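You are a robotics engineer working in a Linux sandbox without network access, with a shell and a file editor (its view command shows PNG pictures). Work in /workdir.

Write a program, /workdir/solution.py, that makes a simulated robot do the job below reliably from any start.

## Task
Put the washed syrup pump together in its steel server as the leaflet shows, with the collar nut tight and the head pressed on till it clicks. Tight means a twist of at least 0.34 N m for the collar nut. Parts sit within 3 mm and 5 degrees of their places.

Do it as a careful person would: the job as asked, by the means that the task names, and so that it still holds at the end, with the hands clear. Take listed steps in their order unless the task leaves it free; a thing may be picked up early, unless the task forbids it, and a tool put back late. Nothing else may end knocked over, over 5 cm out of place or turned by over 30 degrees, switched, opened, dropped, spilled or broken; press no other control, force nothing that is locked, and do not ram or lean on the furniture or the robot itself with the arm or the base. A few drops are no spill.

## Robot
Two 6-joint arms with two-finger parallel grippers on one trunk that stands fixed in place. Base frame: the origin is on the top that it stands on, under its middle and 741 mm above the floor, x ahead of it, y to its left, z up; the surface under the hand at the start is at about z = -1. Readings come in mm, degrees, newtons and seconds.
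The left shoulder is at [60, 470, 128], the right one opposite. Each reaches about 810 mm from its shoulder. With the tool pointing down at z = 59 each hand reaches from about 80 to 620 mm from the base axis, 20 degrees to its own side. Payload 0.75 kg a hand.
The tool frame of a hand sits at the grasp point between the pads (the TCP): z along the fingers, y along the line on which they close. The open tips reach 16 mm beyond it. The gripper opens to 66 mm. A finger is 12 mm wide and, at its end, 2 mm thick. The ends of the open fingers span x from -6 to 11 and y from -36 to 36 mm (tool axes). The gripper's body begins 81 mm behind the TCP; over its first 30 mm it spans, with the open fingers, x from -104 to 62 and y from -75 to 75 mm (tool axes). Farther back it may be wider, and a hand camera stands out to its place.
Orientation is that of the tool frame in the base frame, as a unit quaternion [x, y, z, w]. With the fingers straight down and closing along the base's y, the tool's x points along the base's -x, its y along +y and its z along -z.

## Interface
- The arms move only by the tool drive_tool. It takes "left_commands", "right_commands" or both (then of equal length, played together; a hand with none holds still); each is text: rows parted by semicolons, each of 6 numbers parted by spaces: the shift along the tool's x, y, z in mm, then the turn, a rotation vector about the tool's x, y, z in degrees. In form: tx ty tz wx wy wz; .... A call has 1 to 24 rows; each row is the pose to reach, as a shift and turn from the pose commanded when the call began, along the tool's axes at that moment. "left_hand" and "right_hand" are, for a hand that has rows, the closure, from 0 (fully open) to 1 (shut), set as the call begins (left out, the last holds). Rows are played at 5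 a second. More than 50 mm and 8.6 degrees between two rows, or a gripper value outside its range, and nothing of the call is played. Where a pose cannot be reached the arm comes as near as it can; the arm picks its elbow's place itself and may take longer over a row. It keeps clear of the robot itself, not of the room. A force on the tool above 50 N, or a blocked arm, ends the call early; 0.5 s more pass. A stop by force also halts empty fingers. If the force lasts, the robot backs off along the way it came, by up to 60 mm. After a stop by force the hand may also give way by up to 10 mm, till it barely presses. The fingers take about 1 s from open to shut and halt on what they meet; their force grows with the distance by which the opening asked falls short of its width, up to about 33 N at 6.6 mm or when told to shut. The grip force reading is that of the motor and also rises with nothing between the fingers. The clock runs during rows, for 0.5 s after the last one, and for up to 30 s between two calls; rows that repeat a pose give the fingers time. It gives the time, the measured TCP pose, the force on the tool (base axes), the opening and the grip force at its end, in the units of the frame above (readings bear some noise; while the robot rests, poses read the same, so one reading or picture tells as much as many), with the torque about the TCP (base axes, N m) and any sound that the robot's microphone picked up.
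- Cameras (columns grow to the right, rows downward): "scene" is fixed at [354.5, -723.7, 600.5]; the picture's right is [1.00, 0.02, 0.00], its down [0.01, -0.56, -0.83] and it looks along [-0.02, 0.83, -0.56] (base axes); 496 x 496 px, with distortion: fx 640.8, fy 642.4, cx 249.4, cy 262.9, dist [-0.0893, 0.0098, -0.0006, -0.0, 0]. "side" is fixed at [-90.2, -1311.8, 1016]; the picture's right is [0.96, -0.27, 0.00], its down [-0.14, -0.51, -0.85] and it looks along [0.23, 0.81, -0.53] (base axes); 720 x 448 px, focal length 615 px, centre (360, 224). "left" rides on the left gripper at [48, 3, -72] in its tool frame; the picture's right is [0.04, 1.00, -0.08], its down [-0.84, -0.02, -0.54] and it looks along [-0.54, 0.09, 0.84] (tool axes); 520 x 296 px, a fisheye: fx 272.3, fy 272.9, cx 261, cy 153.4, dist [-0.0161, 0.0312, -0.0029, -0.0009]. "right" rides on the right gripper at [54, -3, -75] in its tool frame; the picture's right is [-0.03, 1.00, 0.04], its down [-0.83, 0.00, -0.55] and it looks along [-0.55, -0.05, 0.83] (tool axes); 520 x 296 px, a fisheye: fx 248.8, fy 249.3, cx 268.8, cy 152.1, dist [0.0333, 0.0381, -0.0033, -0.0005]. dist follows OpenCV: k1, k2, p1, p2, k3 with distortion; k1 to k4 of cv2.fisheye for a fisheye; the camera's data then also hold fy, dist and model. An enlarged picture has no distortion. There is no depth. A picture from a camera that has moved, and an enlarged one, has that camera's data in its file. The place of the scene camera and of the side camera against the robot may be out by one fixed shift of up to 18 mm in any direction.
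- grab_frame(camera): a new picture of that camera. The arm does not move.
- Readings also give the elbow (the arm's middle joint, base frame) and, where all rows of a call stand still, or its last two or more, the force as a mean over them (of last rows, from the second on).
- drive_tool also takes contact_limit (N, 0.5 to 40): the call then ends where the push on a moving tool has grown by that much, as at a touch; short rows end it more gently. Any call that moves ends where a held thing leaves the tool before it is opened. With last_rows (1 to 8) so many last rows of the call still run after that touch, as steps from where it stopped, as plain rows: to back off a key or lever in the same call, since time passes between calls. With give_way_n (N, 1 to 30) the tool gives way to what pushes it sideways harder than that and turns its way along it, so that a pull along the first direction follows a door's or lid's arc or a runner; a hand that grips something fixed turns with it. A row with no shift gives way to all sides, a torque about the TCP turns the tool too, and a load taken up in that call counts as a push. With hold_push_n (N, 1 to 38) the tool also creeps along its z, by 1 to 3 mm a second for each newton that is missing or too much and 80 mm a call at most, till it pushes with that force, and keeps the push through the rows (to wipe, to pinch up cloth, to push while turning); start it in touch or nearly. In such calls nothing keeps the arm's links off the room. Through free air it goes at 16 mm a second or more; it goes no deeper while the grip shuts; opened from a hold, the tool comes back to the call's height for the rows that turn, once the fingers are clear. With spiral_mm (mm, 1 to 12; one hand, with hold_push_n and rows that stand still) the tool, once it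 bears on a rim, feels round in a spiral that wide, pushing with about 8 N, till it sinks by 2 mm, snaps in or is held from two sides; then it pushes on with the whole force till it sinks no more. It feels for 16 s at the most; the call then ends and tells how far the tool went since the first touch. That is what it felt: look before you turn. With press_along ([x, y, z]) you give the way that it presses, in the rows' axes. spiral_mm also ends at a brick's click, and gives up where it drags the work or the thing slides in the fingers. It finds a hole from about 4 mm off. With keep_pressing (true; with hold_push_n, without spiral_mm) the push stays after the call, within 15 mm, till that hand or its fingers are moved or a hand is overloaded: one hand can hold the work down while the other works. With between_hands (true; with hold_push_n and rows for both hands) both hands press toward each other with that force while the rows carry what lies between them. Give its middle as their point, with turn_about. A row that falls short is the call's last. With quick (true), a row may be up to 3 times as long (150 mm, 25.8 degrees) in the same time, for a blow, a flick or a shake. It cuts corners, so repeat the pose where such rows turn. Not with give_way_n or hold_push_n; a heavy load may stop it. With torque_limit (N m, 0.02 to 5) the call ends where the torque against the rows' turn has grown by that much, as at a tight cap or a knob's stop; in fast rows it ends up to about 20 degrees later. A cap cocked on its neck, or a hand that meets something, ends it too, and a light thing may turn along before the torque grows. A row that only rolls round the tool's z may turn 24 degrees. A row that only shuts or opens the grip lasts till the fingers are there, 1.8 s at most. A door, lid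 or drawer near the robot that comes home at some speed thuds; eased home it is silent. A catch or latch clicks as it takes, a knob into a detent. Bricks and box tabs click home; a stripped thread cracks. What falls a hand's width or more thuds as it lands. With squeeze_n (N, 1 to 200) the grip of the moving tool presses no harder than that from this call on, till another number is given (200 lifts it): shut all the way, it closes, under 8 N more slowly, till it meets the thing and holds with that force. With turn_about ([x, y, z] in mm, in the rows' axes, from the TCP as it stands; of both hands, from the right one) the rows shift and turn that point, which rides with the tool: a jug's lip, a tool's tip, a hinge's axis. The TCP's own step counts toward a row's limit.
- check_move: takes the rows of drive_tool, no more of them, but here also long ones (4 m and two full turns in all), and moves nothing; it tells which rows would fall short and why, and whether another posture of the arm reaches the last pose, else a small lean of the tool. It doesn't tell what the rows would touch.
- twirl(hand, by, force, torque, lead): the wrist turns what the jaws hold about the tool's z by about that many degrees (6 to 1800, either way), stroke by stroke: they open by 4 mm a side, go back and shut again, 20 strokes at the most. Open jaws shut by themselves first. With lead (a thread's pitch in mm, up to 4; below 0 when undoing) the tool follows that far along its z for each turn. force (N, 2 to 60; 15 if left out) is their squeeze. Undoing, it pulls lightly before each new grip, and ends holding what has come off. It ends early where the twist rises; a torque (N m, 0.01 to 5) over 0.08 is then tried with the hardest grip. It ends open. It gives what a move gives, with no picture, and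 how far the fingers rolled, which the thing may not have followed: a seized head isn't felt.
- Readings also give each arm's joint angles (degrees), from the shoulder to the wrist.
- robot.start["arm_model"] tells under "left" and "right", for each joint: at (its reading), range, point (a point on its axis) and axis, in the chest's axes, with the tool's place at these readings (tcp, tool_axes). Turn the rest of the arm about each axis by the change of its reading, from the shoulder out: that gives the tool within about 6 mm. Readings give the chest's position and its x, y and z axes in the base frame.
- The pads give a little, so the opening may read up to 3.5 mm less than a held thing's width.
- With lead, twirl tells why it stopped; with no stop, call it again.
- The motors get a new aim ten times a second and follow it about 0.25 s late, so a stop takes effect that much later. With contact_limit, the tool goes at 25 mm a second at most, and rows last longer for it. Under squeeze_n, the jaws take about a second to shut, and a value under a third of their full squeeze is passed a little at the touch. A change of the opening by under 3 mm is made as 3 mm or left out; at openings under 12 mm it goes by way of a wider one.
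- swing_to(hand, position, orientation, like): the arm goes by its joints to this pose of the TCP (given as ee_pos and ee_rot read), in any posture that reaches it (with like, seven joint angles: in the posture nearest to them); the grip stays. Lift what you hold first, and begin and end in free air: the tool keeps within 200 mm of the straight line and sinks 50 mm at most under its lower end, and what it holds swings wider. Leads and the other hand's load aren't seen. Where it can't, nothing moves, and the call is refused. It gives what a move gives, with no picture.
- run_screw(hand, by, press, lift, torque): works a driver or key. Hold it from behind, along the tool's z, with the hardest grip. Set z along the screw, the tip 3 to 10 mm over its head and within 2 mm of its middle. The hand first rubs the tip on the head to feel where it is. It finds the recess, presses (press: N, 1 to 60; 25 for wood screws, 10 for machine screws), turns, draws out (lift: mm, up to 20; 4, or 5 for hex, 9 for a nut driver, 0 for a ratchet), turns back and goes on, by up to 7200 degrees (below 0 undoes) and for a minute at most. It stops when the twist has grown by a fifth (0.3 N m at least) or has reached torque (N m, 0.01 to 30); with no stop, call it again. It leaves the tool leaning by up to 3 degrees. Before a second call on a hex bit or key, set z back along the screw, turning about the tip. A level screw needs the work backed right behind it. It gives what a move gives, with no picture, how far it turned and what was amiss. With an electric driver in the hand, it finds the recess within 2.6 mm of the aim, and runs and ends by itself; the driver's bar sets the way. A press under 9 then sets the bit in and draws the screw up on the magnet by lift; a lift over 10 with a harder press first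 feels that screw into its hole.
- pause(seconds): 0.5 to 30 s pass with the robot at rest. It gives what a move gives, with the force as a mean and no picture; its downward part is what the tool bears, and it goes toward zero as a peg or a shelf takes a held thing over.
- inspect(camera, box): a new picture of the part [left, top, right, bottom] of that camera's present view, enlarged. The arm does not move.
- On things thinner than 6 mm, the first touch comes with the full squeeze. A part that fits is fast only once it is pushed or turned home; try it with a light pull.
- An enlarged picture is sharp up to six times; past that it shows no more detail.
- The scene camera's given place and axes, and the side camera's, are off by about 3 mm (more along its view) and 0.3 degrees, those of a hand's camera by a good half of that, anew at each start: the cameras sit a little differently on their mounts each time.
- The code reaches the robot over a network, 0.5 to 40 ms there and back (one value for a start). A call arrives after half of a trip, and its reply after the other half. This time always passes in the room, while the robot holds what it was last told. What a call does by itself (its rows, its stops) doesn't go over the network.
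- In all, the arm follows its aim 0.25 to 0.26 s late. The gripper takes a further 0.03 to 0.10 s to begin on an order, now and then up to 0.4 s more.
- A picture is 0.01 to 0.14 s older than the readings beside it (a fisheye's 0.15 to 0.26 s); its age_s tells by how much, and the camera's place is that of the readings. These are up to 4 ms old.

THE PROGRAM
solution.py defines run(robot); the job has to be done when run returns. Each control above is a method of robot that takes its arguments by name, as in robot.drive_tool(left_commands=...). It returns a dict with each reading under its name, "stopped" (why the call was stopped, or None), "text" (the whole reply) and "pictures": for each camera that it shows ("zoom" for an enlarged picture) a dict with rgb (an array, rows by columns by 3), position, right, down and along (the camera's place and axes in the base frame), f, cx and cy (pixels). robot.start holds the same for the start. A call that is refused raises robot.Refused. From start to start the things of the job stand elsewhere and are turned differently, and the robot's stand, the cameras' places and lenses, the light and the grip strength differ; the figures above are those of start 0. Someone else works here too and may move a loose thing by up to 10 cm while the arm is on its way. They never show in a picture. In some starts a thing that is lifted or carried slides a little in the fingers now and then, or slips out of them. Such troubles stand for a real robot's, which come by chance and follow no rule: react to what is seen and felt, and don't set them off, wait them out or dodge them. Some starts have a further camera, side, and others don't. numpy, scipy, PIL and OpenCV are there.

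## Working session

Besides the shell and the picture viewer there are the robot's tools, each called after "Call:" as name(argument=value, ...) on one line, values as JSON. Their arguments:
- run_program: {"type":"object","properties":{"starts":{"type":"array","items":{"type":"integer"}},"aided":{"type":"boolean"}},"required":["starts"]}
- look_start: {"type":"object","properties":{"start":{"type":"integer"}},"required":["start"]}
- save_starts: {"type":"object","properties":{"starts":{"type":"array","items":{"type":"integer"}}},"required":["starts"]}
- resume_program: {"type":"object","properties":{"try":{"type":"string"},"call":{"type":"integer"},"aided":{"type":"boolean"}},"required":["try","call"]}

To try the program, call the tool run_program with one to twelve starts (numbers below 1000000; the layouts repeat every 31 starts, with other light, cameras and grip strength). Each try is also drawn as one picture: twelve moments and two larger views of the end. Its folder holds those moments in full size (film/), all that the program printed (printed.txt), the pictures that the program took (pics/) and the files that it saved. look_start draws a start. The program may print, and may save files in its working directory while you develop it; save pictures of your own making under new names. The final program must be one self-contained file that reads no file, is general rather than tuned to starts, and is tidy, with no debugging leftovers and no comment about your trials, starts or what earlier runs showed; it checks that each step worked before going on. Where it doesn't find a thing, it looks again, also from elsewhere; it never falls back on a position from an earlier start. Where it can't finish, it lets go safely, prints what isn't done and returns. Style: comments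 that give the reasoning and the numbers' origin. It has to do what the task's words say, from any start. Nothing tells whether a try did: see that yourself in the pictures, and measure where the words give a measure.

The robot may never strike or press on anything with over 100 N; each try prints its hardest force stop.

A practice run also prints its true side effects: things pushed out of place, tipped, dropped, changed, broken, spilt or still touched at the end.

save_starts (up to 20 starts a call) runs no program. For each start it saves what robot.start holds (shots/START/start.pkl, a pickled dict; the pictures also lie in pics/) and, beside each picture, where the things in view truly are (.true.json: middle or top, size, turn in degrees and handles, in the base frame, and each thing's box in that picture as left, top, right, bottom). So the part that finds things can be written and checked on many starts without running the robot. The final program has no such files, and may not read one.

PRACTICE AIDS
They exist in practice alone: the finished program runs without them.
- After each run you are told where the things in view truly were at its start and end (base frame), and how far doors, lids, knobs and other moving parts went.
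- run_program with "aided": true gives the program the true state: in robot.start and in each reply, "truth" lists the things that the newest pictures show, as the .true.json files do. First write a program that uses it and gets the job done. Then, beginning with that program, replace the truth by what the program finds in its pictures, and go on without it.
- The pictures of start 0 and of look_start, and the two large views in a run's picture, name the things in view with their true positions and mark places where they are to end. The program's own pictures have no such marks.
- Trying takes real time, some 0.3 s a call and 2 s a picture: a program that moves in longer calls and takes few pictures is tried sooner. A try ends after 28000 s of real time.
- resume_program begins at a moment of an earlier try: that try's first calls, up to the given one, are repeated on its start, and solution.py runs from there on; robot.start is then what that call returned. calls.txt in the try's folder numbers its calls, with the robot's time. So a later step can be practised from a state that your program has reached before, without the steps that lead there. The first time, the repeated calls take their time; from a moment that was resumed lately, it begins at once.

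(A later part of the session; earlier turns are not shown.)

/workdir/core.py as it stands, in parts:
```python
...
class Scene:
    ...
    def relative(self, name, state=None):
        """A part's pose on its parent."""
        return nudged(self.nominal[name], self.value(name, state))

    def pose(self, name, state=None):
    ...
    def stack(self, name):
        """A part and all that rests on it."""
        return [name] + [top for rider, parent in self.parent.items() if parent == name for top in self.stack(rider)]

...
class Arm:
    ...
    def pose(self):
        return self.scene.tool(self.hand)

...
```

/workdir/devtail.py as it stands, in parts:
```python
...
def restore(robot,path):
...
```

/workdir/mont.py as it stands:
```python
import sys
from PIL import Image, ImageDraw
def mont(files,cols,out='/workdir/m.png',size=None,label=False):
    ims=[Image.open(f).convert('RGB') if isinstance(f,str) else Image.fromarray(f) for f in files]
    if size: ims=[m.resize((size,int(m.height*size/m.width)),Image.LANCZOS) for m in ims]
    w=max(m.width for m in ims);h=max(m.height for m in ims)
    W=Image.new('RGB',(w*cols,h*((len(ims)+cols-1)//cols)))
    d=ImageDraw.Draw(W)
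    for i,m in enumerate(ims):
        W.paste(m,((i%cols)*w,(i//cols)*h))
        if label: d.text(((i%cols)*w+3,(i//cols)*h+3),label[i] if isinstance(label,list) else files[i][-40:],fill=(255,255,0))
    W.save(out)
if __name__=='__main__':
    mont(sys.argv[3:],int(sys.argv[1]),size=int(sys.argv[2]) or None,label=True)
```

```bash
cd /workdir && cat t30.py; cat > t31.py <<'E'
exec(open('/workdir/t30.py').read())
import sys
for run in sys.argv[1:]:
    print(run)
    for ck in ['lid','cylinder','inletball','plunger','nut','ring','outletball','head']:
        try: job=restore(None,f'{run}/ck_{ck}.pkl')
        except IndexError: break
        s=job.scene
        sd=np.sqrt(s.spread.diagonal())
        print(f' {ck:10s} scale {s.scale:.4f}±{sd[0]:.4f} table {s.table:.1f}',' '.join(f"{n[:3]} {s.pose(n)[2,3]-s.table:.1f}({s.relative(n)[2,3]:.1f}±{sd[s.slot[n][2]]:.1f})" for n in ('lid','cylinder','plunger','nut','ring') if n in s.stack('server')))
E
python3 t31.py 032_start33 032_start35 032_start47 032_start38; sed -n 133,186p runs/032_start33/dev.txt | cut -c1-160
```

```text
import sys,os,glob
os.makedirs('/tmp/mock',exist_ok=True);os.chdir('/tmp/mock')
exec(''.join(open(f).read() for f in sorted(glob.glob('/workdir/src/p*.py')))+open('/workdir/devtail.py').read())
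class Z: n=0
ROBOT[0]=Z
def load(run):
    f=open(f'/workdir/runs/{run}/log.pkl','rb')
    while True:
        try: yield pickle.load(f)
        except Exception: break
def dec(p): return p if p['rgb'].ndim==3 else dict(p,rgb=cv2.imdecode(p['rgb'],cv2.IMREAD_COLOR))
def survey_views(run):
    job=restore(None,run+'/ck_lid.pkl');n=int([l for l in open(f'/workdir/runs/{run}/dev.txt') if l.startswith('CK lid')][0].split()[-1]);V=[]
    for i,(name,kw,r) in zip(range(n+1),load(run)):
        if 'left_ee_pos' in r: last=r
        if name=='grab_frame':
            c=kw['camera'];V.append(View(job.scene,Picture(c,dec(r['pictures'][c]),joints_for(c,read_pose(last,c)) if c in HANDS else None),job.eyes.table_tones[c]))
    return job,V
032_start33
 lid        scale 0.9436±0.0035 table -2.0 
 cylinder   scale 0.9449±0.0024 table -3.0 lid 86.0(91.0±0.1)
 inletball  scale 0.9460±0.0020 table -4.0 lid 85.5(90.4±0.1) cyl 26.9(-62.0±0.2)
 plunger    scale 0.9477±0.0013 table -4.7 lid 85.7(90.4±0.1) cyl 26.9(-62.1±0.1)
 nut        scale 0.9478±0.0012 table -4.7 lid 89.7(94.6±0.2) cyl 28.4(-64.7±0.2) plu 79.7(54.2±0.5)
 ring       scale 0.9486±0.0010 table -4.8 lid 89.8(94.6±0.2) cyl 28.4(-64.7±0.2) plu 78.8(53.1±0.6) nut 104.2(15.2±0.4)
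 outletball scale 0.9486±0.0010 table -4.9 lid 90.0(94.9±0.2) cyl 28.6(-64.7±0.2) plu 78.0(52.1±0.5) nut 104.0(14.8±0.2) rin 125.4(22.6±0.2)
 head       scale 0.9490±0.0009 table -5.0 lid 90.2(95.0±0.2) cyl 28.8(-64.7±0.2) plu 77.7(51.6±0.4) nut 104.2(14.8±0.2) rin 125.7(22.7±0.2)
032_start35
 lid        scale 0.9627±0.0038 table 0.5 
 cylinder   scale 0.9695±0.0020 table -2.9 lid 87.1(89.8±0.1)
 inletball  scale 0.9700±0.0017 table -3.2 lid 88.5(91.2±0.1) cyl 27.2(-63.2±0.2)
 plunger    scale 0.9699±0.0013 table -3.3 lid 88.4(91.2±0.3) cyl 27.6(-62.8±0.2)
 nut        scale 0.9706±0.0013 table -3.6 lid 88.8(91.5±0.2) cyl 27.7(-63.0±0.1) plu 81.3(55.2±0.5)
 ring       scale 0.9699±0.0011 table -3.3 lid 88.7(91.4±0.2) cyl 27.6(-63.0±0.1) plu 80.1(54.1±0.5) nut 106.5(18.4±0.4)
 outletball scale 0.9698±0.0010 table -3.3 lid 88.9(91.6±0.2) cyl 27.8(-63.0±0.1) plu 79.3(53.2±0.4) nut 106.3(18.0±0.2) rin 127.9(22.3±0.2)
 head       scale 0.9700±0.0010 table -3.3 lid 88.9(91.6±0.2) cyl 27.7(-63.0±0.1) plu 78.8(52.7±0.8) nut 106.1(17.8±0.2) rin 127.8(22.3±0.2)
032_start47
 lid        scale 0.9771±0.0040 table -3.8 
 cylinder   scale 0.9792±0.0016 table -4.8 lid 88.9(90.8±0.1)
 inletball  scale 0.9796±0.0012 table -5.0 lid 88.8(90.6±0.1) cyl 27.7(-62.3±0.2)
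 plunger    scale 0.9799±0.0010 table -5.2 lid 88.9(90.8±0.1) cyl 27.6(-62.6±0.1)
 nut        scale 0.9802±0.0010 table -5.2 lid 89.0(90.8±0.1) cyl 27.7(-62.6±0.1) plu 80.6(54.0±0.4)
 ring       scale 0.9802±0.0009 table -5.3 lid 89.0(90.8±0.1) cyl 27.7(-62.6±0.1) plu 80.1(53.5±0.5) nut 107.5(18.8±0.3)
 outletball scale 0.9803±0.0008 table -5.3 lid 89.1(90.9±0.1) cyl 27.7(-62.6±0.1) plu 80.0(53.4±0.4) nut 107.4(18.7±0.2) rin 129.5(22.5±0.2)
 head       scale 0.9803±0.0008 table -5.4 lid 89.1(90.9±0.1) cyl 27.7(-62.6±0.1) plu 80.2(53.6±0.3) nut 107.3(18.6±0.2) rin 129.5(22.6±0.2)
032_start38
 lid        scale 1.0015±0.0037 table -6.9 
 cylinder   scale 1.0051±0.0021 table -8.2 lid 91.2(90.8±0.1)
 inletball  scale 1.0045±0.0017 table -8.2 lid 91.0(90.6±0.1) cyl 28.4(-62.3±0.2)
 plunger    scale 1.0049±0.0012 table -8.5 lid 91.1(90.7±0.1) cyl 28.4(-62.4±0.1)
 nut        scale 1.0049±0.0010 table -8.7 lid 91.2(90.8±0.1) cyl 28.5(-62.4±0.1) plu 83.1(54.3±0.7)
 ring       scale 1.0046±0.0010 table -8.6 lid 91.2(90.8±0.1) cyl 28.4(-62.4±0.1) plu 82.9(54.2±0.6) nut 110.8(19.5±0.5)
CK nut call 316
#316 direct nut ['right', 45.0, 5] 
  #321 r nut:85/140/1.4
  #323 r nut:94/139/0.8
  #325 r nut:91/139/0.9
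  #337 r nut:87/135/0.5
#337 take nut right open 50.3 lean/twist [  3.4 -45.1] mid [-0.15  0.08  5.75] 
#337 fetch nut  
  #341 r nut:82/135/0.6
  #342 r nut:89/135/0.8 plu:78/123/1.0 cyl:47/75/1.1 lid:90/40/4.2
  #343 r nut:87/135/0.5 plu:69/119/2.4 cyl:88/113/3.1 lid:73/84/2.6
#343 check_mouth nut off [29.49  0.07 33.7 ] tilt 2.1 
  #345 r nut:87/135/0.3 cyl:81/80/1.6 lid:54/68/2.6 plu:0/0/0.0!
#345 check_mouth nut off [-0.41  1.15 27.77] tilt 0.7 
  #347 r nut:87/135/0.2 lid:60/62/2.7 cyl:43/63/0.9! plu:57/28/2.6
#347 check_mouth nut off [ 1.17 -1.93  2.58] tilt 0.1 
  #356 r nut:84/135/0.3 lid:51/63/1.5 plu:60/30/0.2
#356 check_mouth nut off [-1.58  0.36  2.88] tilt 1.0 
  #365 r nut:83/135/0.2 cyl:84/50/1.9 lid:39/59/1.3! plu:61/33/1.2
#365 check_mouth nut off [-0.25  0.39  1.95] tilt 1.2 
  #374 r nut:81/135/0.2 lid:61/61/1.4 cyl:54/48/0.6 plu:53/34/0.7
#374 check_mouth nut off [-0.39  0.39  1.78] tilt 1.1 
#383 press firm False miss [ 1.57 -1.06 -2.92 -0.15  0.39 -0.23] F [-1.7, -1.5, 0.0] 
  #384 r nut:89/117/0.1 plu:57/60/1.8 lid:47/47/4.4
#384 enter nut  
#394 press firm False miss [ 0.82  0.25  0.68 -0.2   0.15  0.04] F [0.7, 0.9, 2.0] 
#395 stroke right [0, 120.0, -60.0] 
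  #398 r nut:85/116/2.1
#407 regrip_nut z 22.4 off [0.56 2.36] tilt 0.1 yaw -17.5 server 1.7 open 50.3 
  #414 r nut:88/113/0.9
#419 regrip_nut z 21.6 off [0.54 2.35] tilt 0.2 yaw -17.5 server 1.7 open 50.3 
  #426 r nut:87/114/1.1
#429 regrip_nut z 20.8 off [0.49 2.33] tilt 0.3 yaw -17.5 server 1.7 open 50.2 
  #436 r nut:83/112/1.4
#438 regrip_nut z 19.5 off [0.46 2.29] tilt 0.2 yaw -17.5 server 1.7 open 50.2 
  #445 r nut:85/115/0.9
#452 regrip_nut z 18.9 off [0.47 2.28] tilt 0.3 yaw -17.5 server 1.7 open 50.0 
  #459 r nut:83/113/1.1
#468 regrip_nut z 17.9 off [0.47 2.28] tilt 0.3 yaw -17.5 server 1.7 open 50.0 
  #475 r nut:84/114/1.2
#478 regrip_nut z 16.8 off [0.45 2.26] tilt 0.2 yaw -17.5 server 1.7 open 50.0 
  #485 r nut:86/115/0.8
#488 regrip_nut z 16.0 off [0.44 2.25] tilt 0.3 yaw -17.5 server 1.6 open 49.9 
#489 heard None stopped stopped in row 12 (right hand): the torque grew by the amount asked; the commanded pose is now the measured on
  #492 r nut:86/114/0.9
#499 regrip_nut z 15.2 off [0.43 2.21] tilt 0.2 yaw -17.5 server 1.6 open 49.9 
#502 press firm True miss [ 0.38 -0.1   3.99  0.2  -0.41  0.01] F [0.7, 0.0, 14.3] 
#507 twist_home M [-0.05, -0.1, 0.04] 
#507 twist_home True 
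#512 seat nut  
  #513 r nut:91/116/0.6 plu:60/86/1.1 lid:78/58/2.9 ser:100/53/2.1
  #514 r nut:85/110/1.9 plu:50/88/1.2
#514 check_seat nut z 15.2 off [0.62 0.64] tilt 0.3 yaw -15.8 seated True TRUE [([459.0, -240.0, 111.0], -55.0, 0, [100.0, 121.0])] 
CK ring call 514
```

```bash
cd /workdir && sed -n 109,133p runs/032_start33/dev.txt | cut -c1-160; cat src/p2_shapes.py
```

```text
CK plunger call 256
#256 direct plunger ['right', 65.0, 15] 
  #261 r plu:82/187/2.3
  #263 r plu:83/187/1.2
  #265 r plu:89/186/0.7
  #271 r plu:88/176/0.4
#271 take plunger right open 15.7 lean/twist [ 14.2 -65.4] mid [ 2.65 -0.01  5.38] 
#271 fetch plunger  
  #275 r plu:89/176/0.3 cyl:72/141/0.7 nut:100/93/0.5 lid:81/90/0.9
  #276 r plu:69/176/0.6 nut:98/147/0.4 cyl:39/140/0.4! lid:76/108/1.7
  #277 r plu:88/176/0.4 cyl:65/147/1.4 lid:67/124/2.9
#277 check_mouth plunger off [-15.03  45.95  17.93] tilt 0.3 
  #281 r plu:92/176/0.6 lid:65/115/2.1 cyl:79/99/4.3
#281 check_mouth plunger off [ 0.2  -1.7   2.83] tilt 0.1 
  #283 r plu:89/176/0.2 lid:63/107/1.4 cyl:74/101/1.6
#283 check_mouth plunger off [ 0.03 -0.16  2.08] tilt 0.2 
#284 press firm False miss [ 0.53 -0.03  0.23 -0.03  0.01 -0.07] F [0.4, -0.4, 2.8] 
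  #285 r plu:92/176/0.1 cyl:75/104/1.1 lid:69/90/1.6
#285 enter plunger  
#311 press firm False miss [ 0.88  0.42  0.51  0.03 -0.14  0.08] F [2.3, 1.5, 16.6] 
#314 seat plunger  
  #315 r nut:99/147/1.3 plu:62/100/0.8 cyl:41/96/1.6! lid:80/56/2.1 ser:0/0/0.0!
  #316 r cyl:79/117/3.0 plu:82/100/0.7 lid:71/66/1.2
#316 check_seat plunger z 54.2 off [2.26 1.42] tilt 1.3 yaw -34.5 seated True TRUE [([459.0, -241.0, 124.0], 131.0, 2, [75.0, 172.0])] 
CK nut call 316


# ---------------------------------------------------------------------------------------------
# Shapes. Sizes were measured in enlarged pictures; the whole pump shares one scale factor,
# which the filter finds anew. A part's origin is the middle of its foot, z its axis.
# ---------------------------------------------------------------------------------------------

class Shape:
    """What a part looks like and what room it takes.

    rings (radius, z), squares (half width, z) and lines (polylines) are its sharp edges.
    rods (start, end, radius) are round walls, whose outline depends on the eye.
    tubes (inner radius, outer radius, bottom, top) and boxes (the same in half widths) are solid.
    """

    SPACING = 2.5   # between edge samples
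    ROUGH = 0.12    # how far the true edges may lie from these
    SKIN = 0.3      # solids shrink by this, so that they do not hide their own edges
    SURE = 0.6      # share of the outline that has to show: the part gives 0.7 up, others under 0.45

    def __init__(self, rings=(), squares=(), lines=(), rods=(), tubes=(), boxes=(), period=0):
        self.rods = [(np.array(a, float), np.array(b, float), r) for a, b, r in rods]
        self.tubes, self.boxes = tubes, boxes
        self.period = period   # the turn about z that leaves its looks unchanged; 0: any
        self.height = max(solid[3] for solid in (*tubes, *boxes))
        self.curves = []
        for radius, z in rings:
            points = circle(radius, z, max(28, int(2 * np.pi * radius / self.SPACING)))
            self.curves.append((points, unit(np.cross(UP, points))))
        sides = [[rot_z(a) @ (w, -w, z), rot_z(a) @ (w, w, z)]
                 for w, z in squares for a in range(0, 360, 90)]
        for line in (*sides, *lines):
            pieces = [self.along(a, b) for a, b in itertools.pairwise(np.array(line, float))]
            self.curves.append(tuple(np.vstack(column) for column in zip(*pieces)))
        self.skin = self.outer_points()
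        self.radius = norm(self.skin[:, :2], axis=1).max()
        self.girth = max(solid[1] for solid in (*tubes, *boxes))   # the same without corners and spout

    def along(self, start, end):
        count = int(np.clip(norm(end - start) / self.SPACING, 1, 22))
        points = start + (np.arange(count)[:, None] + 0.5) / count * (end - start)
        return points, np.tile(unit(end - start), (count, 1))

    def outer_points(self):
        points = [circle(r, z, 16) for _, r, low, high in self.tubes
                  for z in np.linspace(low, high, int((high - low) / 12) + 2)]
        for _, w, low, high in self.boxes:
            for z, angle in itertools.product((low, high), range(0, 360, 90)):
                points.append(np.linspace((w, -w, z), (w, w, z), 9) @ rot_z(angle).T)
        points += [np.linspace(a, b, 6) + (0, 0, dz) for a, b, r in self.slanted_rods() for dz in (-r, r)]
        return np.vstack(points)

    def slanted_rods(self):
        return [rod for rod in self.rods if norm((rod[1] - rod[0])[:2]) > 0]

    def outlines(self, eye):
        for start, end, radius in self.rods:
            axis = unit(end - start)
            toward = eye - start - axis * (axis @ (eye - start))
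            cosine = radius / max(norm(toward), 1e-6)
            if cosine < 0.9:
                for side in (1, -1):
                    out = cosine * unit(toward) + side * np.sqrt(1 - cosine ** 2) * np.cross(axis, unit(toward))
                    yield self.along(start + radius * out, end + radius * out)

    def edges(self, eye):
        """Points, tangents and curve numbers of the edges that an eye (in its frame) can see."""
        curves = [*self.curves, *self.outlines(eye)]
        points, tangents = (np.vstack(column) for column in zip(*curves))
        numbers = np.concatenate([np.full(len(c[0]), k) for k, c in enumerate(curves)])
        seen = ~self.hides(eye, points, self.SKIN)
        return points[seen], tangents[seen], numbers[seen]

    def hides(self, eye, points, shrink):
        """Whether the line from each point to the eye passes through the solids."""
        ray = eye - points
        ray[abs(ray) < 1e-6] = 1e-6
        hidden = np.zeros(len(points), bool)
        for square, solids in ((False, self.tubes), (True, self.boxes)):
            for inner, outer, low, high in solids:
                ends = (np.array([[low + shrink], [high - shrink]]) - points[:, 2]) / ray[:, 2]
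                enter, leave = np.clip(ends.min(0), 0, 1), np.clip(ends.max(0), 0, 1)
                farthest = np.maximum(*(norm((points + t[:, None] * ray)[:, :2], np.inf if square else 2, 1)
                                        for t in (enter, leave)))
                if square:
                    walls = ((outer - shrink) * np.array([[[-1]], [[1]]]) - points[:, :2]) / ray[:, :2]
                    crosses = np.maximum(enter, walls.min(0).max(1)) < np.minimum(leave, walls.max(0).min(1))
                else:
                    nearest = np.clip(-(points * ray)[:, :2].sum(1) / (ray[:, :2] ** 2).sum(1), enter, leave)
                    crosses = norm((points + nearest[:, None] * ray)[:, :2], axis=1) < outer - shrink
                hidden |= (enter < leave) & crosses & (farthest > inner + shrink)
        for start, end, radius in self.slanted_rods():
            for bead in np.linspace(start, end, 8):
                share = np.clip(((bead - points) * ray).sum(1) / (ray * ray).sum(1), 0, 1)
                hidden |= norm(points + share[:, None] * ray - bead, axis=1) < radius - shrink
        return hidden

    def distance(self, points):
        """Distance from points to the part, with its bores taken as filled."""
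        gaps = []
        for order, solids in ((2, self.tubes), (np.inf, self.boxes)):
            radial = norm(points[:, :2], order, 1)
            for _, outer, low, high in solids:
                side, end = radial - outer, np.maximum(low - points[:, 2], points[:, 2] - high)
                gaps.append(np.where((side > 0) & (end > 0), np.hypot(side, end), np.maximum(side, end)))
        for start, end, radius in self.slanted_rods():
            share = np.clip((points - start) @ (end - start) / norm(end - start) ** 2, 0, 1)
            gaps.append(norm(points - start - share[:, None] * (end - start), axis=1) - radius)
        return np.min(gaps, axis=0)


class Ball(Shape):
    """A mirror ball. On the table its rim is faint, but the horizon in it is plain to see."""

    def __init__(self, radius, on_table):
        super().__init__(tubes=[(0, radius, 0, 2 * radius)])
        self.on_table = on_table

    def edges(self, eye):
        middle = self.radius * UP
        view = unit(eye - middle)
        across = unit(np.cross(view, (0.31, 0.95, 0.02)))
        ring = circle(1, 0, 32 if self.on_table else 96)
        sine = self.radius / norm(eye - middle)
        rim = sine * view + np.sqrt(1 - sine ** 2) * (ring[:, :1] * across + ring[:, 1:2] * np.cross(view, across))
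        curves = [rim, unit(view + ring)] if self.on_table else [rim]
        tangents = [unit(np.roll(curve, -1, 0) - np.roll(curve, 1, 0)) for curve in curves]
        return middle + self.radius * np.vstack(curves), np.vstack(tangents), np.arange(len(curves)).repeat(len(ring))


class Coil(Shape):
    """A right-handed spring whose ends lie flat. Its edges are the two sides of its wire."""

    ROUGH = 0.3   # the wire is faceted, and its underside mirrors the table
    SURE = 0.47

    def __init__(self, radius, wire, height, turns, flat):
        super().__init__(tubes=[(radius - wire, radius + wire, 0, height)], period=360)
        wound = (np.arange(16 * turns) + 0.5) / 16
        self.wire = wire
        self.path = np.c_[radius * np.cos(2 * np.pi * wound), radius * np.sin(2 * np.pi * wound),
                          np.interp(wound, [flat, turns - flat], [wire + 0.5, height - wire - 0.5])]

    def edges(self, eye):
        tangents = unit(np.gradient(self.path, axis=0))
        side = self.wire * unit(np.cross(tangents, eye - self.path))
        quarters = np.arange(2 * len(side)) * 4 // (2 * len(side))
        return np.vstack([self.path + side, self.path - side]), np.vstack([tangents] * 2), quarters


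def wall(radius, low, high):
    return (0, 0, low), (0, 0, high), radius


SERVER_CORNERS = [[(x, y, 20), (x, y, 97.8)] for x in (-60.6, 60.6) for y in (-60.6, 60.6)]
SHAPES = {
    "server": Shape(
        squares=[(60.6, 97.8), (48.3, 97.8), (47.0, 96.1)], lines=SERVER_CORNERS,
        boxes=[(47.0, 60.6, 0, 96.1), (48.3, 60.6, 90, 97.8)], period=90),
    "closed": Shape(   # the server under its lid, for finding it again
        squares=[(60.6, 97.8), (57.6, 100.6)], lines=SERVER_CORNERS, boxes=[(0, 60.6, 0, 97.8)], period=90),
    "lid": Shape(
        squares=[(57.6, 10.0)], rings=[(21.55, 29.7), (19.3, 29.7), (18.0, 28.4), (21.7, 10.1)],
        rods=[wall(21.75, 10.5, 28)], tubes=[(18.0, 21.6, 0, 28.4), (19.3, 21.55, 20, 29.7)],
        boxes=[(15, 57.6, 7, 10.0), (15, 46.3, 0, 8)], period=90),
    "cylinder": Shape(
        rings=[(21.5, 99.8), (15.6, 99.8), (14.1, 98.4), (21.5, 91.2), (17.65, 0)],
        rods=[wall(17.65, 1, 90), wall(21.5, 91.2, 99.8)],
        tubes=[(14.1, 17.65, 0, 95), (14.1, 21.5, 91.2, 98.4), (15.6, 21.5, 95, 99.8)]),
    "ball": Ball(6.35, on_table=True), "lifted ball": Ball(6.35, on_table=False),
    "spring": Coil(11.25, 0.95, 43.0, turns=7, flat=0.65),
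    "plunger": Shape(
        rings=[(8.3, 101.5), (7.3, 101.5), (13.8, 11.9), (13.75, 0.5), (13.8, 4.7), (13.8, 7.2)],
        rods=[wall(8.9, 13, 100.5), wall(13.8, 1, 11.9)],
        tubes=[(7.3, 8.9, 10, 100.6), (7.3, 8.3, 90, 101.5), (0, 13.8, 0, 11.9)]),
    "nut": Shape(
        rings=[(27.2, 22.4), (9.4, 22.4), (27.25, 0)], rods=[wall(27.5, 0, 22.4)],
        tubes=[(9.4, 27.2, 0, 22.4)]),
    "ring": Shape(
        rings=[(14.6, 13.6), (10.3, 13.6), (9.3, 12.65), (14.6, 0)], rods=[wall(14.6, 0, 13.6)],
        tubes=[(9.3, 14.6, 0, 12.65), (10.3, 14.6, 9, 13.6)]),
    # The spout points along the head's x.
    "head": Shape(
        rings=[(18.55, 29.3), (22.5, 25.4), (22.5, 17.5), (15.65, 0)],
        rods=[wall(22.5, 17.5, 25.4), wall(15.65, 0, 14), ((23, 0, 20.5), (56, 0, 20.5), 4.85),
              ((62.8, 0, 16), (66.9, 0, 7), 4.85)],
        tubes=[(0, 15.65, 0, 18), (0, 22.5, 17.5, 25.4), (0, 18.55, 20, 29.3)], period=360),
}

# The gripper in tool axes, measured in pictures from the side. A finger is a wedge; each row
# is one cut through it: z, x from and to, and y from and to beyond half the opening.
FINGER = np.array([(16.5, -1.4, 8.7, 0.0, 1.2), (-31, -17.9, 21.0, 4.4, 22.0),
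                   (-47, -24.0, 30.0, 6.5, 26.0), (-70, -24.0, 30.0, 8.0, 27.0)])
# The three edges of a fingertip that stand out against the table in the hand's own camera.
FINGER_OUTLINE = np.array([[(-1.4, -0.1, 16.5), (-11.2, 2.55, -11.5)], [(-1.4, -0.1, 16.5), (8.7, -0.1, 16.5)],
                           [(8.7, 0.8, 16.5), (14.05, 13.95, -11.5)]])
PAD_X = 3.5        # the middle of the fingertips
TIP_Z = FINGER[0, 0]
FULL_OPENING = 66.0
# Rail, hand camera, the bracket opposite to it and the wrist, by their opposite corners.
GRIPPER_BLOCKS = [((-18, -74, -96), (22, 74, -70)), ((20, -13, -95), (67, 13, -66)),
                  ((-112, -26, -142), (-30, 26, -96)), ((-36, -30, -200), (22, 30, -96))]


def finger_corners(opening, side):
    """Corners of each cut through one finger, in order round the cut."""
    return np.array([[(x, side * (opening / 2 + y), z) for x, y in ((x0, y0), (x1, y0), (x1, y1), (x0, y1))]
                     for z, x0, x1, y0, y1 in FINGER])


def fingers_hide(eye, points, opening, margin=0.8):
    """Whether the line from each point to the eye (in tool axes) passes through a finger."""
    hidden = np.zeros(len(points), bool)
    for side in (1, -1):
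        for low, high in itertools.pairwise(finger_corners(opening, side)):
            planes = ConvexHull(np.vstack([low, high]), qhull_options="QJ").equations
            outside = points @ planes[:, :3].T + planes[:, 3] - margin
            rate = (eye - points) @ planes[:, :3].T
            crossing = -outside / np.where(abs(rate) < 1e-9, 1e-9, rate)
            enter = np.where(rate < 0, crossing, 0).max(axis=1)
            leave = np.where(rate >= 0, crossing, 1).min(axis=1)
            hidden |= np.maximum(enter, 0) < np.minimum(leave, 1)
    return hidden


def finger_edges(opening):
    """The fingertips' outline, like Shape.edges."""
    ends = np.vstack([(FINGER_OUTLINE + (0, opening / 2, 0)) * (1, side, 1) for side in (1, -1)])
    points = np.vstack([np.linspace(a, b, 18)[1:-1] for a, b in ends])
    return points, unit(ends[:, 1] - ends[:, 0]).repeat(16, axis=0), np.arange(len(ends)).repeat(16)
```

```bash
cd /workdir && awk '/CK ring/,0' runs/032_start38/dev.txt | cut -c1-160 | head -60; grep -n "regrip_nut\|twist_home\|stroke" runs/032_start38/dev.txt | cut -c1-120
```

```text
CK ring call 605
#605 server_shift ring None cpu10
#605 make_room ring  cpu14
#605 direct ring ['right', -79.0, 38] cpu21
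  #610 r rin:100/34/1.1
  #612 r rin:85/121/1.3
  #614 r rin:93/121/0.8
  #624 r rin:95/99/0.3
#624 take ring right open 28.4 lean/twist [38.1 78.3] mid [ 3.71  0.05 11.94] 
#624 fetch ring  cpu37
  #628 r rin:96/99/0.2 plu:79/42/0.5
  #629 r rin:91/99/0.9 plu:62/52/1.1 lid:0/0/0.0!
  #630 r rin:96/99/0.3 plu:84/56/1.1
#630 check_mouth ring off [-16.31  -0.81  19.74] tilt 0.4 
  #633 r rin:96/99/0.1 plu:64/33/1.0
#633 check_mouth ring off [ 0.05 -0.5   4.47] tilt 0.6 
  #642 r rin:95/99/0.4 plu:0/0/0.0!
#642 check_mouth ring off [0.5  0.78 2.37] tilt 1.1 
  #651 r rin:96/99/0.2 plu:0/0/0.0!
#651 check_mouth ring off [0.35 0.05 2.49] tilt 1.1 
  #660 r rin:95/99/0.1 plu:0/0/0.0!
#660 check_mouth ring off [ 0.07 -0.23  2.68] tilt 1.2 
#669 press firm False miss [ 0.14 -0.8  -0.18  0.04  0.17 -0.2 ] F [3.8, 6.3, 1.2] 
  #670 r rin:97/98/0.2
#670 enter ring  
#687 press firm False miss [-0.34  0.65 -0.53  0.08  0.06 -0.16] F [0.5, 0.8, 1.8] 
#690 seat ring  
  #691 r plu:77/60/1.5 ser:0/0/0.0!
  #692 r plu:90/70/1.8 rin:0/0/0.0!
#692 check_seat raised Lost('the ring is not where it was')
TROUBLE None the ring is not where it was
  #698 confirm right ring 1 score 0.59 err 479 share 0.23 n 122 sur 2.9 False
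  #703 confirm right ring 1 score 0.59 err 479 share 0.25 n 122 sur 2.7 False
  #742 confirm right ring 1 score 0.56 err 484 share 0.28 n 122 sur 0.8 False
  #743 confirm right ring 1 score 0.55 err 567 share 0.21 n 122 sur 0.8 False
  #781 confirm right ring 1 score 0.62 err 484 share 0.25 n 118 sur 2.0 False
  #782 confirm right ring 1 score 0.57 err 567 share 0.18 n 117 sur 1.5 False
#785 find ring False 
167:#459 stroke right [15, 93.0, 3.0] 
169:#465 regrip_nut z 24.6 off [ 0.53 -0.44] tilt 0.3 yaw -31.9 server 7.2 open 53.1 
171:#473 regrip_nut z 24.0 off [ 0.51 -0.43] tilt 0.4 yaw -31.9 server 7.2 open 52.9 
173:#487 regrip_nut z 23.3 off [ 0.49 -0.43] tilt 0.4 yaw -31.9 server 7.2 open 52.9 
175:#498 regrip_nut z 22.9 off [ 0.48 -0.43] tilt 0.4 yaw -31.9 server 7.2 open 52.9 
177:#512 regrip_nut z 22.4 off [ 0.47 -0.44] tilt 0.4 yaw -31.9 server 7.1 open 52.7 
179:#525 regrip_nut z 21.8 off [ 0.48 -0.44] tilt 0.4 yaw -31.9 server 7.1 open 52.0 
181:#539 regrip_nut z 21.4 off [ 0.48 -0.46] tilt 0.5 yaw -31.9 server 7.0 open 52.6 
183:#553 regrip_nut z 20.7 off [ 0.49 -0.44] tilt 0.5 yaw -31.9 server 7.0 open 52.6 
185:#563 regrip_nut z 20.5 off [ 0.51 -0.41] tilt 0.5 yaw -31.9 server 7.0 open 52.4 
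187:#569 regrip_nut z 19.9 off [ 0.5  -0.44] tilt 0.6 yaw -31.9 server 7.0 open 52.4 
189:#581 regrip_nut z 19.4 off [ 0.5  -0.45] tilt 0.6 yaw -31.9 server 7.0 open 52.2 
192:#589 regrip_nut z 19.3 off [ 0.53 -0.37] tilt 0.4 yaw -31.9 server 7.1 open 53.3 
194:#598 twist_home M [-0.02, 0.04, 0.01] 
195:#598 twist_home True 
```

```bash
cd /workdir && awk '/CK nut/,/regrip_nut/' runs/032_start44/dev.txt | cut -c1-160 | head -50;  awk '/CK head/,0' runs/032_start44/dev.txt | cut -c1-160 | head -120
```

```text
CK nut call 475
#475 direct nut ['right', 11.0, 20] 
  #480 r nut:79/134/1.7 rin:97/59/1.6
  #482 r nut:91/143/0.9 rin:98/47/0.9
  #484 r nut:91/142/0.4 rin:94/65/0.5
  #491 r nut:86/136/0.2
#491 take nut right open 51.6 lean/twist [ 19.9 -10.8] mid [ 3.88 -0.02  8.1 ] 
#491 fetch nut  
  #495 r nut:87/135/1.2 cyl:96/54/2.1 plu:86/43/1.4
  #496 r nut:91/135/0.7 cyl:67/116/0.5 plu:76/98/1.0 lid:64/64/1.7
  #497 r nut:89/135/0.5 cyl:50/115/3.2 plu:78/96/4.8 lid:66/73/3.0
#497 check_mouth nut off [-10.68 -44.82  36.02] tilt 0.5 
  #500 r nut:90/136/0.4 cyl:52/65/0.7 plu:88/26/4.5
#500 check_mouth nut off [-1.32 -1.22 29.5 ] tilt 0.1 
  #502 r nut:91/136/0.6 cyl:59/71/0.9 plu:82/34/1.4
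#502 check_mouth nut off [0.63 0.16 5.3 ] tilt 0.0 
  #511 r nut:86/134/0.5 cyl:59/76/2.5 lid:27/45/2.6! plu:39/44/1.6!
#511 check_mouth raised Lost('the server is not where it was')
#511 enter raised Lost('the server is not where it was')
#511 seat raised Lost('the server is not where it was')
TROUBLE nut the server is not where it was
  #516 confirm right server 1 score 0.55 err 590 share 0.00 n 0 sur 0.0 False
  #518 confirm scene server 1 score 0.65 err 1 share 0.63 n 147 sur 1.1 True
#518 find server True 
#518 fetch nut  
  #521 r nut:87/135/0.6 cyl:91/45/1.7 plu:85/41/0.5
  #522 r nut:88/135/0.4 cyl:75/114/5.6! plu:83/96/0.6 lid:68/65/3.4
  #523 r nut:90/135/0.3 cyl:51/116/1.9 plu:88/96/0.7 lid:73/73/2.5
#523 check_mouth nut off [-12.66 -46.17  40.04] tilt 0.5 
  #526 r nut:91/135/0.4 cyl:46/59/2.4 plu:45/22/4.3
#526 check_mouth nut off [ 0.68 -0.62 29.61] tilt 0.3 
  #528 r nut:92/135/0.5 cyl:52/73/1.6 plu:71/35/2.2
#528 check_mouth nut off [-0.15  0.57  4.26] tilt 0.3 
  #537 r nut:88/135/0.3 cyl:53/73/1.4 lid:29/45/2.7! plu:58/43/2.0
#537 check_mouth nut off [-1.18 -0.57  0.71] tilt 0.1 
  #546 r nut:88/135/0.5 cyl:49/74/1.1 plu:80/40/1.9 lid:18/40/2.5!
#546 check_mouth nut off [-0.13  0.26  1.58] tilt 0.9 
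#548 press firm False miss [ 1.75  1.9  -2.38  0.2  -0.07 -0.13] F [2.5, 1.8, 1.2] 
  #549 r nut:80/116/0.8 plu:66/68/0.9 cyl:37/62/1.2!
#549 enter nut  
#554 press firm False miss [ 2.21  3.4  -0.1  -0.91  0.77 -0.21] F [5.8, 8.3, 1.0] 
#555 stroke right [15, 95.0, 5.0] 
  #558 r nut:83/120/3.0
#562 regrip_nut z 20.3 off [-0.4  -0.22] tilt 0.6 yaw -16.9 server 56.2 open 52.8 
CK head call 813
#813 direct head ['right', 66.0, 20] 
  #819 r hea:94/151/2.2
  #821 r hea:1/165/0.3!
#821 take raised Lost('the head is not where it was')
#821 fetch raised Lost('the head is not where it was')
TROUBLE None the head is not where it was
  #827 confirm right head 1 score 0.63 err 796 share 0.28 n 178 sur 2.1 False
  #829 confirm scene head 1 score 0.76 err 3 share 0.95 n 169 sur 1.0 True
#829 find head True 
#829 direct head ['right', 55.0, 20] 
  #834 r hea:97/149/3.2
  #836 r hea:94/168/1.1
  #838 r hea:96/158/0.8
  #846 r hea:93/139/0.3
#846 take head right open 42.6 lean/twist [  19.7 -152.8] mid [ 3.85 -0.    9.94] 
#846 fetch head  
  #850 r hea:96/139/0.3 rin:89/90/0.7 plu:22/67/0.6! nut:83/65/0.7 cyl:26/54/2.8!
  #851 r hea:94/137/0.9 rin:87/86/0.5 plu:37/63/4.0! nut:93/46/0.8 cyl:37/49/2.9! lid:85/34/6.1!
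  #852 r hea:98/139/0.5 rin:89/91/0.5 nut:84/81/0.7 plu:25/69/2.8! cyl:23/66/2.8!
#852 check_mouth raised Lost('the server is not where it was')
#852 enter raised Lost('the server is not where it was')
#852 seat raised Lost('the server is not where it was')
TROUBLE head the server is not where it was
  #858 confirm scene server 1 score 0.61 err 223 share 0.38 n 69 sur 2.7 False
  #859 confirm scene server 1 score 0.61 err 278 share 0.20 n 69 sur 2.1 False
  #860 confirm scene server 1 score 0.57 err 227 share 0.33 n 73 sur 1.2 False
  #861 confirm scene server 1 score 0.56 err 281 share 0.18 n 95 sur 2.2 False
  #869 confirm scene server 1 score 0.68 err 4 share 0.95 n 155 sur 1.1 True
#869 find server True 
#869 fetch head  
  #874 r hea:97/139/0.1 nut:89/93/1.2 rin:96/89/0.8 cyl:24/67/2.5! plu:42/62/4.4!
  #875 r hea:92/137/0.9 rin:97/89/0.8 plu:45/62/3.7 cyl:36/59/2.8! nut:81/57/0.6 lid:89/35/6.0!
  #876 r hea:98/139/0.4 nut:88/106/0.9 rin:86/76/0.4 cyl:27/67/2.8! plu:29/62/1.0!
#876 check_mouth raised Lost('the server is not where it was')
#876 enter raised Lost('the server is not where it was')
#876 seat raised Lost('the server is not where it was')
TROUBLE head the server is not where it was
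  #881 confirm right server 1 score 0.57 err 392 share 0.37 n 30 sur 3.3 False
  #883 confirm scene server 1 score 0.62 err 223 share 0.24 n 63 sur 1.9 False
  #884 confirm scene server 1 score 0.61 err 7 share 0.69 n 139 sur 3.0 True
#884 find server True 
#884 fetch head  
  #887 r hea:95/139/0.2 nut:83/103/0.7 rin:86/76/0.5 cyl:25/68/2.7! plu:45/62/1.6
  #888 r hea:91/137/0.9 rin:73/82/0.5 plu:58/62/0.7 nut:84/50/0.7 cyl:36/56/2.8! lid:94/34/4.5
  #889 r hea:99/139/0.4 nut:87/106/0.6 rin:75/83/0.3 cyl:24/66/4.0! plu:55/62/0.6
#889 check_mouth head off [  8.63 -12.08  24.6 ] tilt 0.7 
  #892 r hea:94/139/0.3 nut:92/102/1.7 cyl:23/64/4.2! rin:74/65/4.1 plu:35/54/0.2!
#892 check_mouth raised Lost('the server is not where it was')
#892 enter raised Lost('the server is not where it was')
#892 seat raised Lost('the server is not where it was')
TROUBLE head the server is not where it was
  #898 confirm scene server 1 score 0.62 err 221 share 0.22 n 63 sur 1.0 False
  #899 confirm scene server 1 score 0.60 err 10 share 0.65 n 134 sur 3.6 True
#899 find server True 
#899 fetch head  
  #902 r hea:94/139/0.1 nut:84/102/0.6 rin:79/81/0.9 cyl:23/66/4.4! plu:39/62/0.6!
  #903 r hea:92/137/0.9 rin:74/81/0.8 plu:55/62/0.6 nut:82/51/0.6 cyl:36/56/4.1! lid:94/34/1.2
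  #904 r hea:94/139/0.5 nut:86/106/0.6 rin:76/82/0.6 cyl:24/67/4.6! plu:26/62/0.9!
#904 check_mouth raised Lost('the server is not where it was')
#904 enter raised Lost('the server is not where it was')
#904 seat raised Lost('the server is not where it was')
TROUBLE head the server is not where it was
  #910 confirm scene server 1 score 0.62 err 221 share 0.25 n 63 sur 0.9 False
  #911 confirm scene server 1 score 0.58 err 223 share 0.32 n 62 sur 2.8 False
  #912 confirm scene server 1 score 0.57 err 9 share 0.61 n 153 sur 3.4 True
#912 find server True 
#912 fetch head  
  #915 r hea:96/139/0.2 nut:89/102/0.8 rin:77/73/0.2 cyl:22/63/3.9! plu:42/62/0.4!
  #916 r hea:94/137/0.9 rin:72/72/1.0 plu:46/63/1.7 nut:88/57/0.7 cyl:28/57/4.0! lid:79/29/2.4
  #917 r hea:96/139/0.5 nut:87/104/0.8 rin:85/71/0.9 cyl:28/64/4.1! plu:24/63/0.7!
#917 check_mouth raised Lost('the server is not where it was')
#917 enter raised Lost('the server is not where it was')
#917 seat raised Lost('the server is not where it was')
TROUBLE head the server is not where it was
  #923 confirm scene server 1 score 0.61 err 218 share 0.35 n 81 sur 5.0 False
  #924 confirm scene server 1 score 0.60 err 278 share 0.08 n 63 sur 1.8 False
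  #925 confirm scene server 1 score 0.56 err 9 share 0.60 n 146 sur 3.3 True
#925 find server True 
#925 fetch head  
  #928 r hea:96/139/0.2 nut:84/100/0.6 rin:82/76/0.3 cyl:19/67/3.5! plu:44/62/1.4!
  #929 r hea:93/137/0.8 rin:75/75/1.1 plu:44/63/0.9! nut:84/51/0.6 cyl:34/53/3.9! lid:71/34/2.2
  #930 r hea:91/139/0.4 nut:85/107/0.5 rin:83/76/0.8 cyl:25/67/4.2! plu:39/62/1.4!
#930 check_mouth raised Lost('the server is not where it was')
#930 enter raised Lost('the server is not where it was')
#930 seat raised Lost('the server is not where it was')
TROUBLE head the server is not where it was
  #936 confirm scene server 1 score 0.61 err 221 share 0.38 n 69 sur 3.8 False
  #937 confirm scene server 1 score 0.58 err 281 share 0.14 n 63 sur 2.7 False
  #938 confirm scene server 1 score 0.57 err 13 share 0.53 n 40 sur 2.5 False
  #939 confirm scene server 1 score 0.55 err 281 share 0.21 n 84 sur 3.0 False
  #947 confirm scene server 1 score 0.72 err 1 share 0.95 n 155 sur 1.0 True
#947 find server True 
#947 fetch head  
  #952 r hea:96/139/0.3 nut:90/104/0.9 rin:85/74/0.5 cyl:25/67/3.6! plu:44/62/1.5!
  #953 r hea:92/137/1.0 rin:81/74/0.9 plu:42/62/0.8! nut:91/58/0.8 cyl:36/59/3.8! lid:100/20/0.5
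  #954 r hea:96/139/0.5 nut:93/104/0.7 rin:85/74/0.3 cyl:27/66/4.1! plu:50/62/1.5
#954 check_mouth head off [ 3.31 -4.2  30.05] tilt 1.2 
  #957 r hea:94/139/0.6 nut:93/101/0.7 cyl:25/64/3.2! rin:90/63/0.4 plu:48/50/0.4
#957 check_mouth head off [ 2.22 -0.22 24.93] tilt 2.8 
  #966 r hea:93/137/4.2 nut:89/87/1.4 cyl:32/63/3.9! rin:30/56/4.3! plu:42/38/1.4!
#966 check_mouth head off [ 9.82 -0.13 20.68] tilt 33.2 
#967 heard None stopped stopped in row 2 (right hand): the force on the tool passed its limit at 57 N (the readings are from after the
#967 enter raised Trouble('stopped in row 2 (right hand): the force on the tool passed its limit at 57 N (the readings are from after the 
#967 seat raised Trouble('stopped in row 2 (right hand): the force on the tool passed its limit at 57 N (the readings are from after the 
#968 direct head ['right', 74.0, 20] 
#968 spot_for right head [[184.0, -24.0, -8.0], 44.0] 
  #973 r hea:95/132/3.8
#982 press firm True miss [1.57 2.42 4.75 0.06 0.52 0.42] F [2.0, 7.0, 14.5] 
  #987 r hea:93/147/0.5
#987 set_down head  
```

```bash
cd /workdir && R=runs/032_start44; python3 mont.py 3 500 $R/v0511.jpg $R/v0850.jpg $R/v0852.jpg $R/v0892.jpg $R/v0957.jpg $R/v0966.jpg; grep -n "check_seat" $R/dev.txt | cut -c1-200; sed -n '/CK outletball/,/CK head/p' $R/dev.txt | tail -12 | cut -c1-200
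```

```text
49:#172 check_seat lid z 90.4 off [ 0.94 -0.  ] tilt 0.3 yaw 1.1 seated True TRUE [([441.0, -12.0, 96.0], -124.0, 0, [81.0, 111.0])] 
73:#262 check_seat cylinder z -62.1 off [ 1.3  -0.42] tilt 0.5 yaw 21.2 seated True TRUE [([441.0, -11.0, 70.0], -175.0, 0, [21.0, 119.0])] 
96:#304 check_seat inlet ball z 5.8 off [ 0.69 -0.6 ] tilt 0.7 yaw 8.6 seated True TRUE [([323.0, -10.0, -1.0], -49.0, 0, [-7.0, 5.0]), ([441.0, -12.0, 32.0], -54.0, 7, [25.0, 39.0])] 
120:#354 check_seat spring z 11.6 off [-0.61 -1.89] tilt 1.5 yaw 16.7 seated True TRUE [([442.0, -12.0, 54.0], 162.0, 0, [32.0, 75.0])] 
148:#475 check_seat plunger z 54.4 off [0.99 0.16] tilt 0.2 yaw 24.2 seated True TRUE [([441.0, -11.0, 125.0], -51.0, 0, [75.0, 175.0])] 
226:#716 check_seat nut z 13.2 off [-0.36 -0.02] tilt 0.3 yaw -16.8 seated True TRUE [([441.0, -11.0, 112.0], 110.0, 0, [101.0, 123.0])] 
250:#768 check_seat ring z 22.5 off [-0.56 -0.32] tilt 0.3 yaw 33.4 seated True TRUE [([442.0, -11.0, 130.0], -17.0, 0, [123.0, 136.0])] 
272:#813 check_seat outlet ball z 87.3 off [2.33 1.12] tilt 1.4 yaw 9.3 seated True TRUE [([442.0, -10.0, 167.0], 20.0, 31, [157.0, 176.0])] 
#793 check_mouth outlet ball off [ 1.6  -1.4  21.66] tilt 0.3 
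  #796 r plu:87/53/0.9 rin:92/39/0.6 out:66/59/0.3
#796 check_mouth outlet ball off [0.5  0.48 5.39] tilt 0.1 
  #799 r plu:84/49/2.1 rin:93/42/0.3 out:81/59/0.3
#799 check_mouth outlet ball off [0.09 0.47 4.49] tilt 0.1 
#799 enter outlet ball  
#804 press firm False miss [ 0.86  1.54 -1.87  0.23 -0.08 -0.03] F [6.6, 8.2, 2.9] 
#807 seat outlet ball  
  #808 r rin:86/81/0.4 plu:72/81/0.6 ser:0/0/0.0!
  #813 r cyl:20/75/0.8! nut:98/56/0.6 rin:77/56/0.7 plu:68/56/4.5 out:50/62/2.1
#813 check_seat outlet ball z 87.3 off [2.33 1.12] tilt 1.4 yaw 9.3 seated True TRUE [([442.0, -10.0, 167.0], 20.0, 31, [157.0, 176.0])] 
CK head call 813
```

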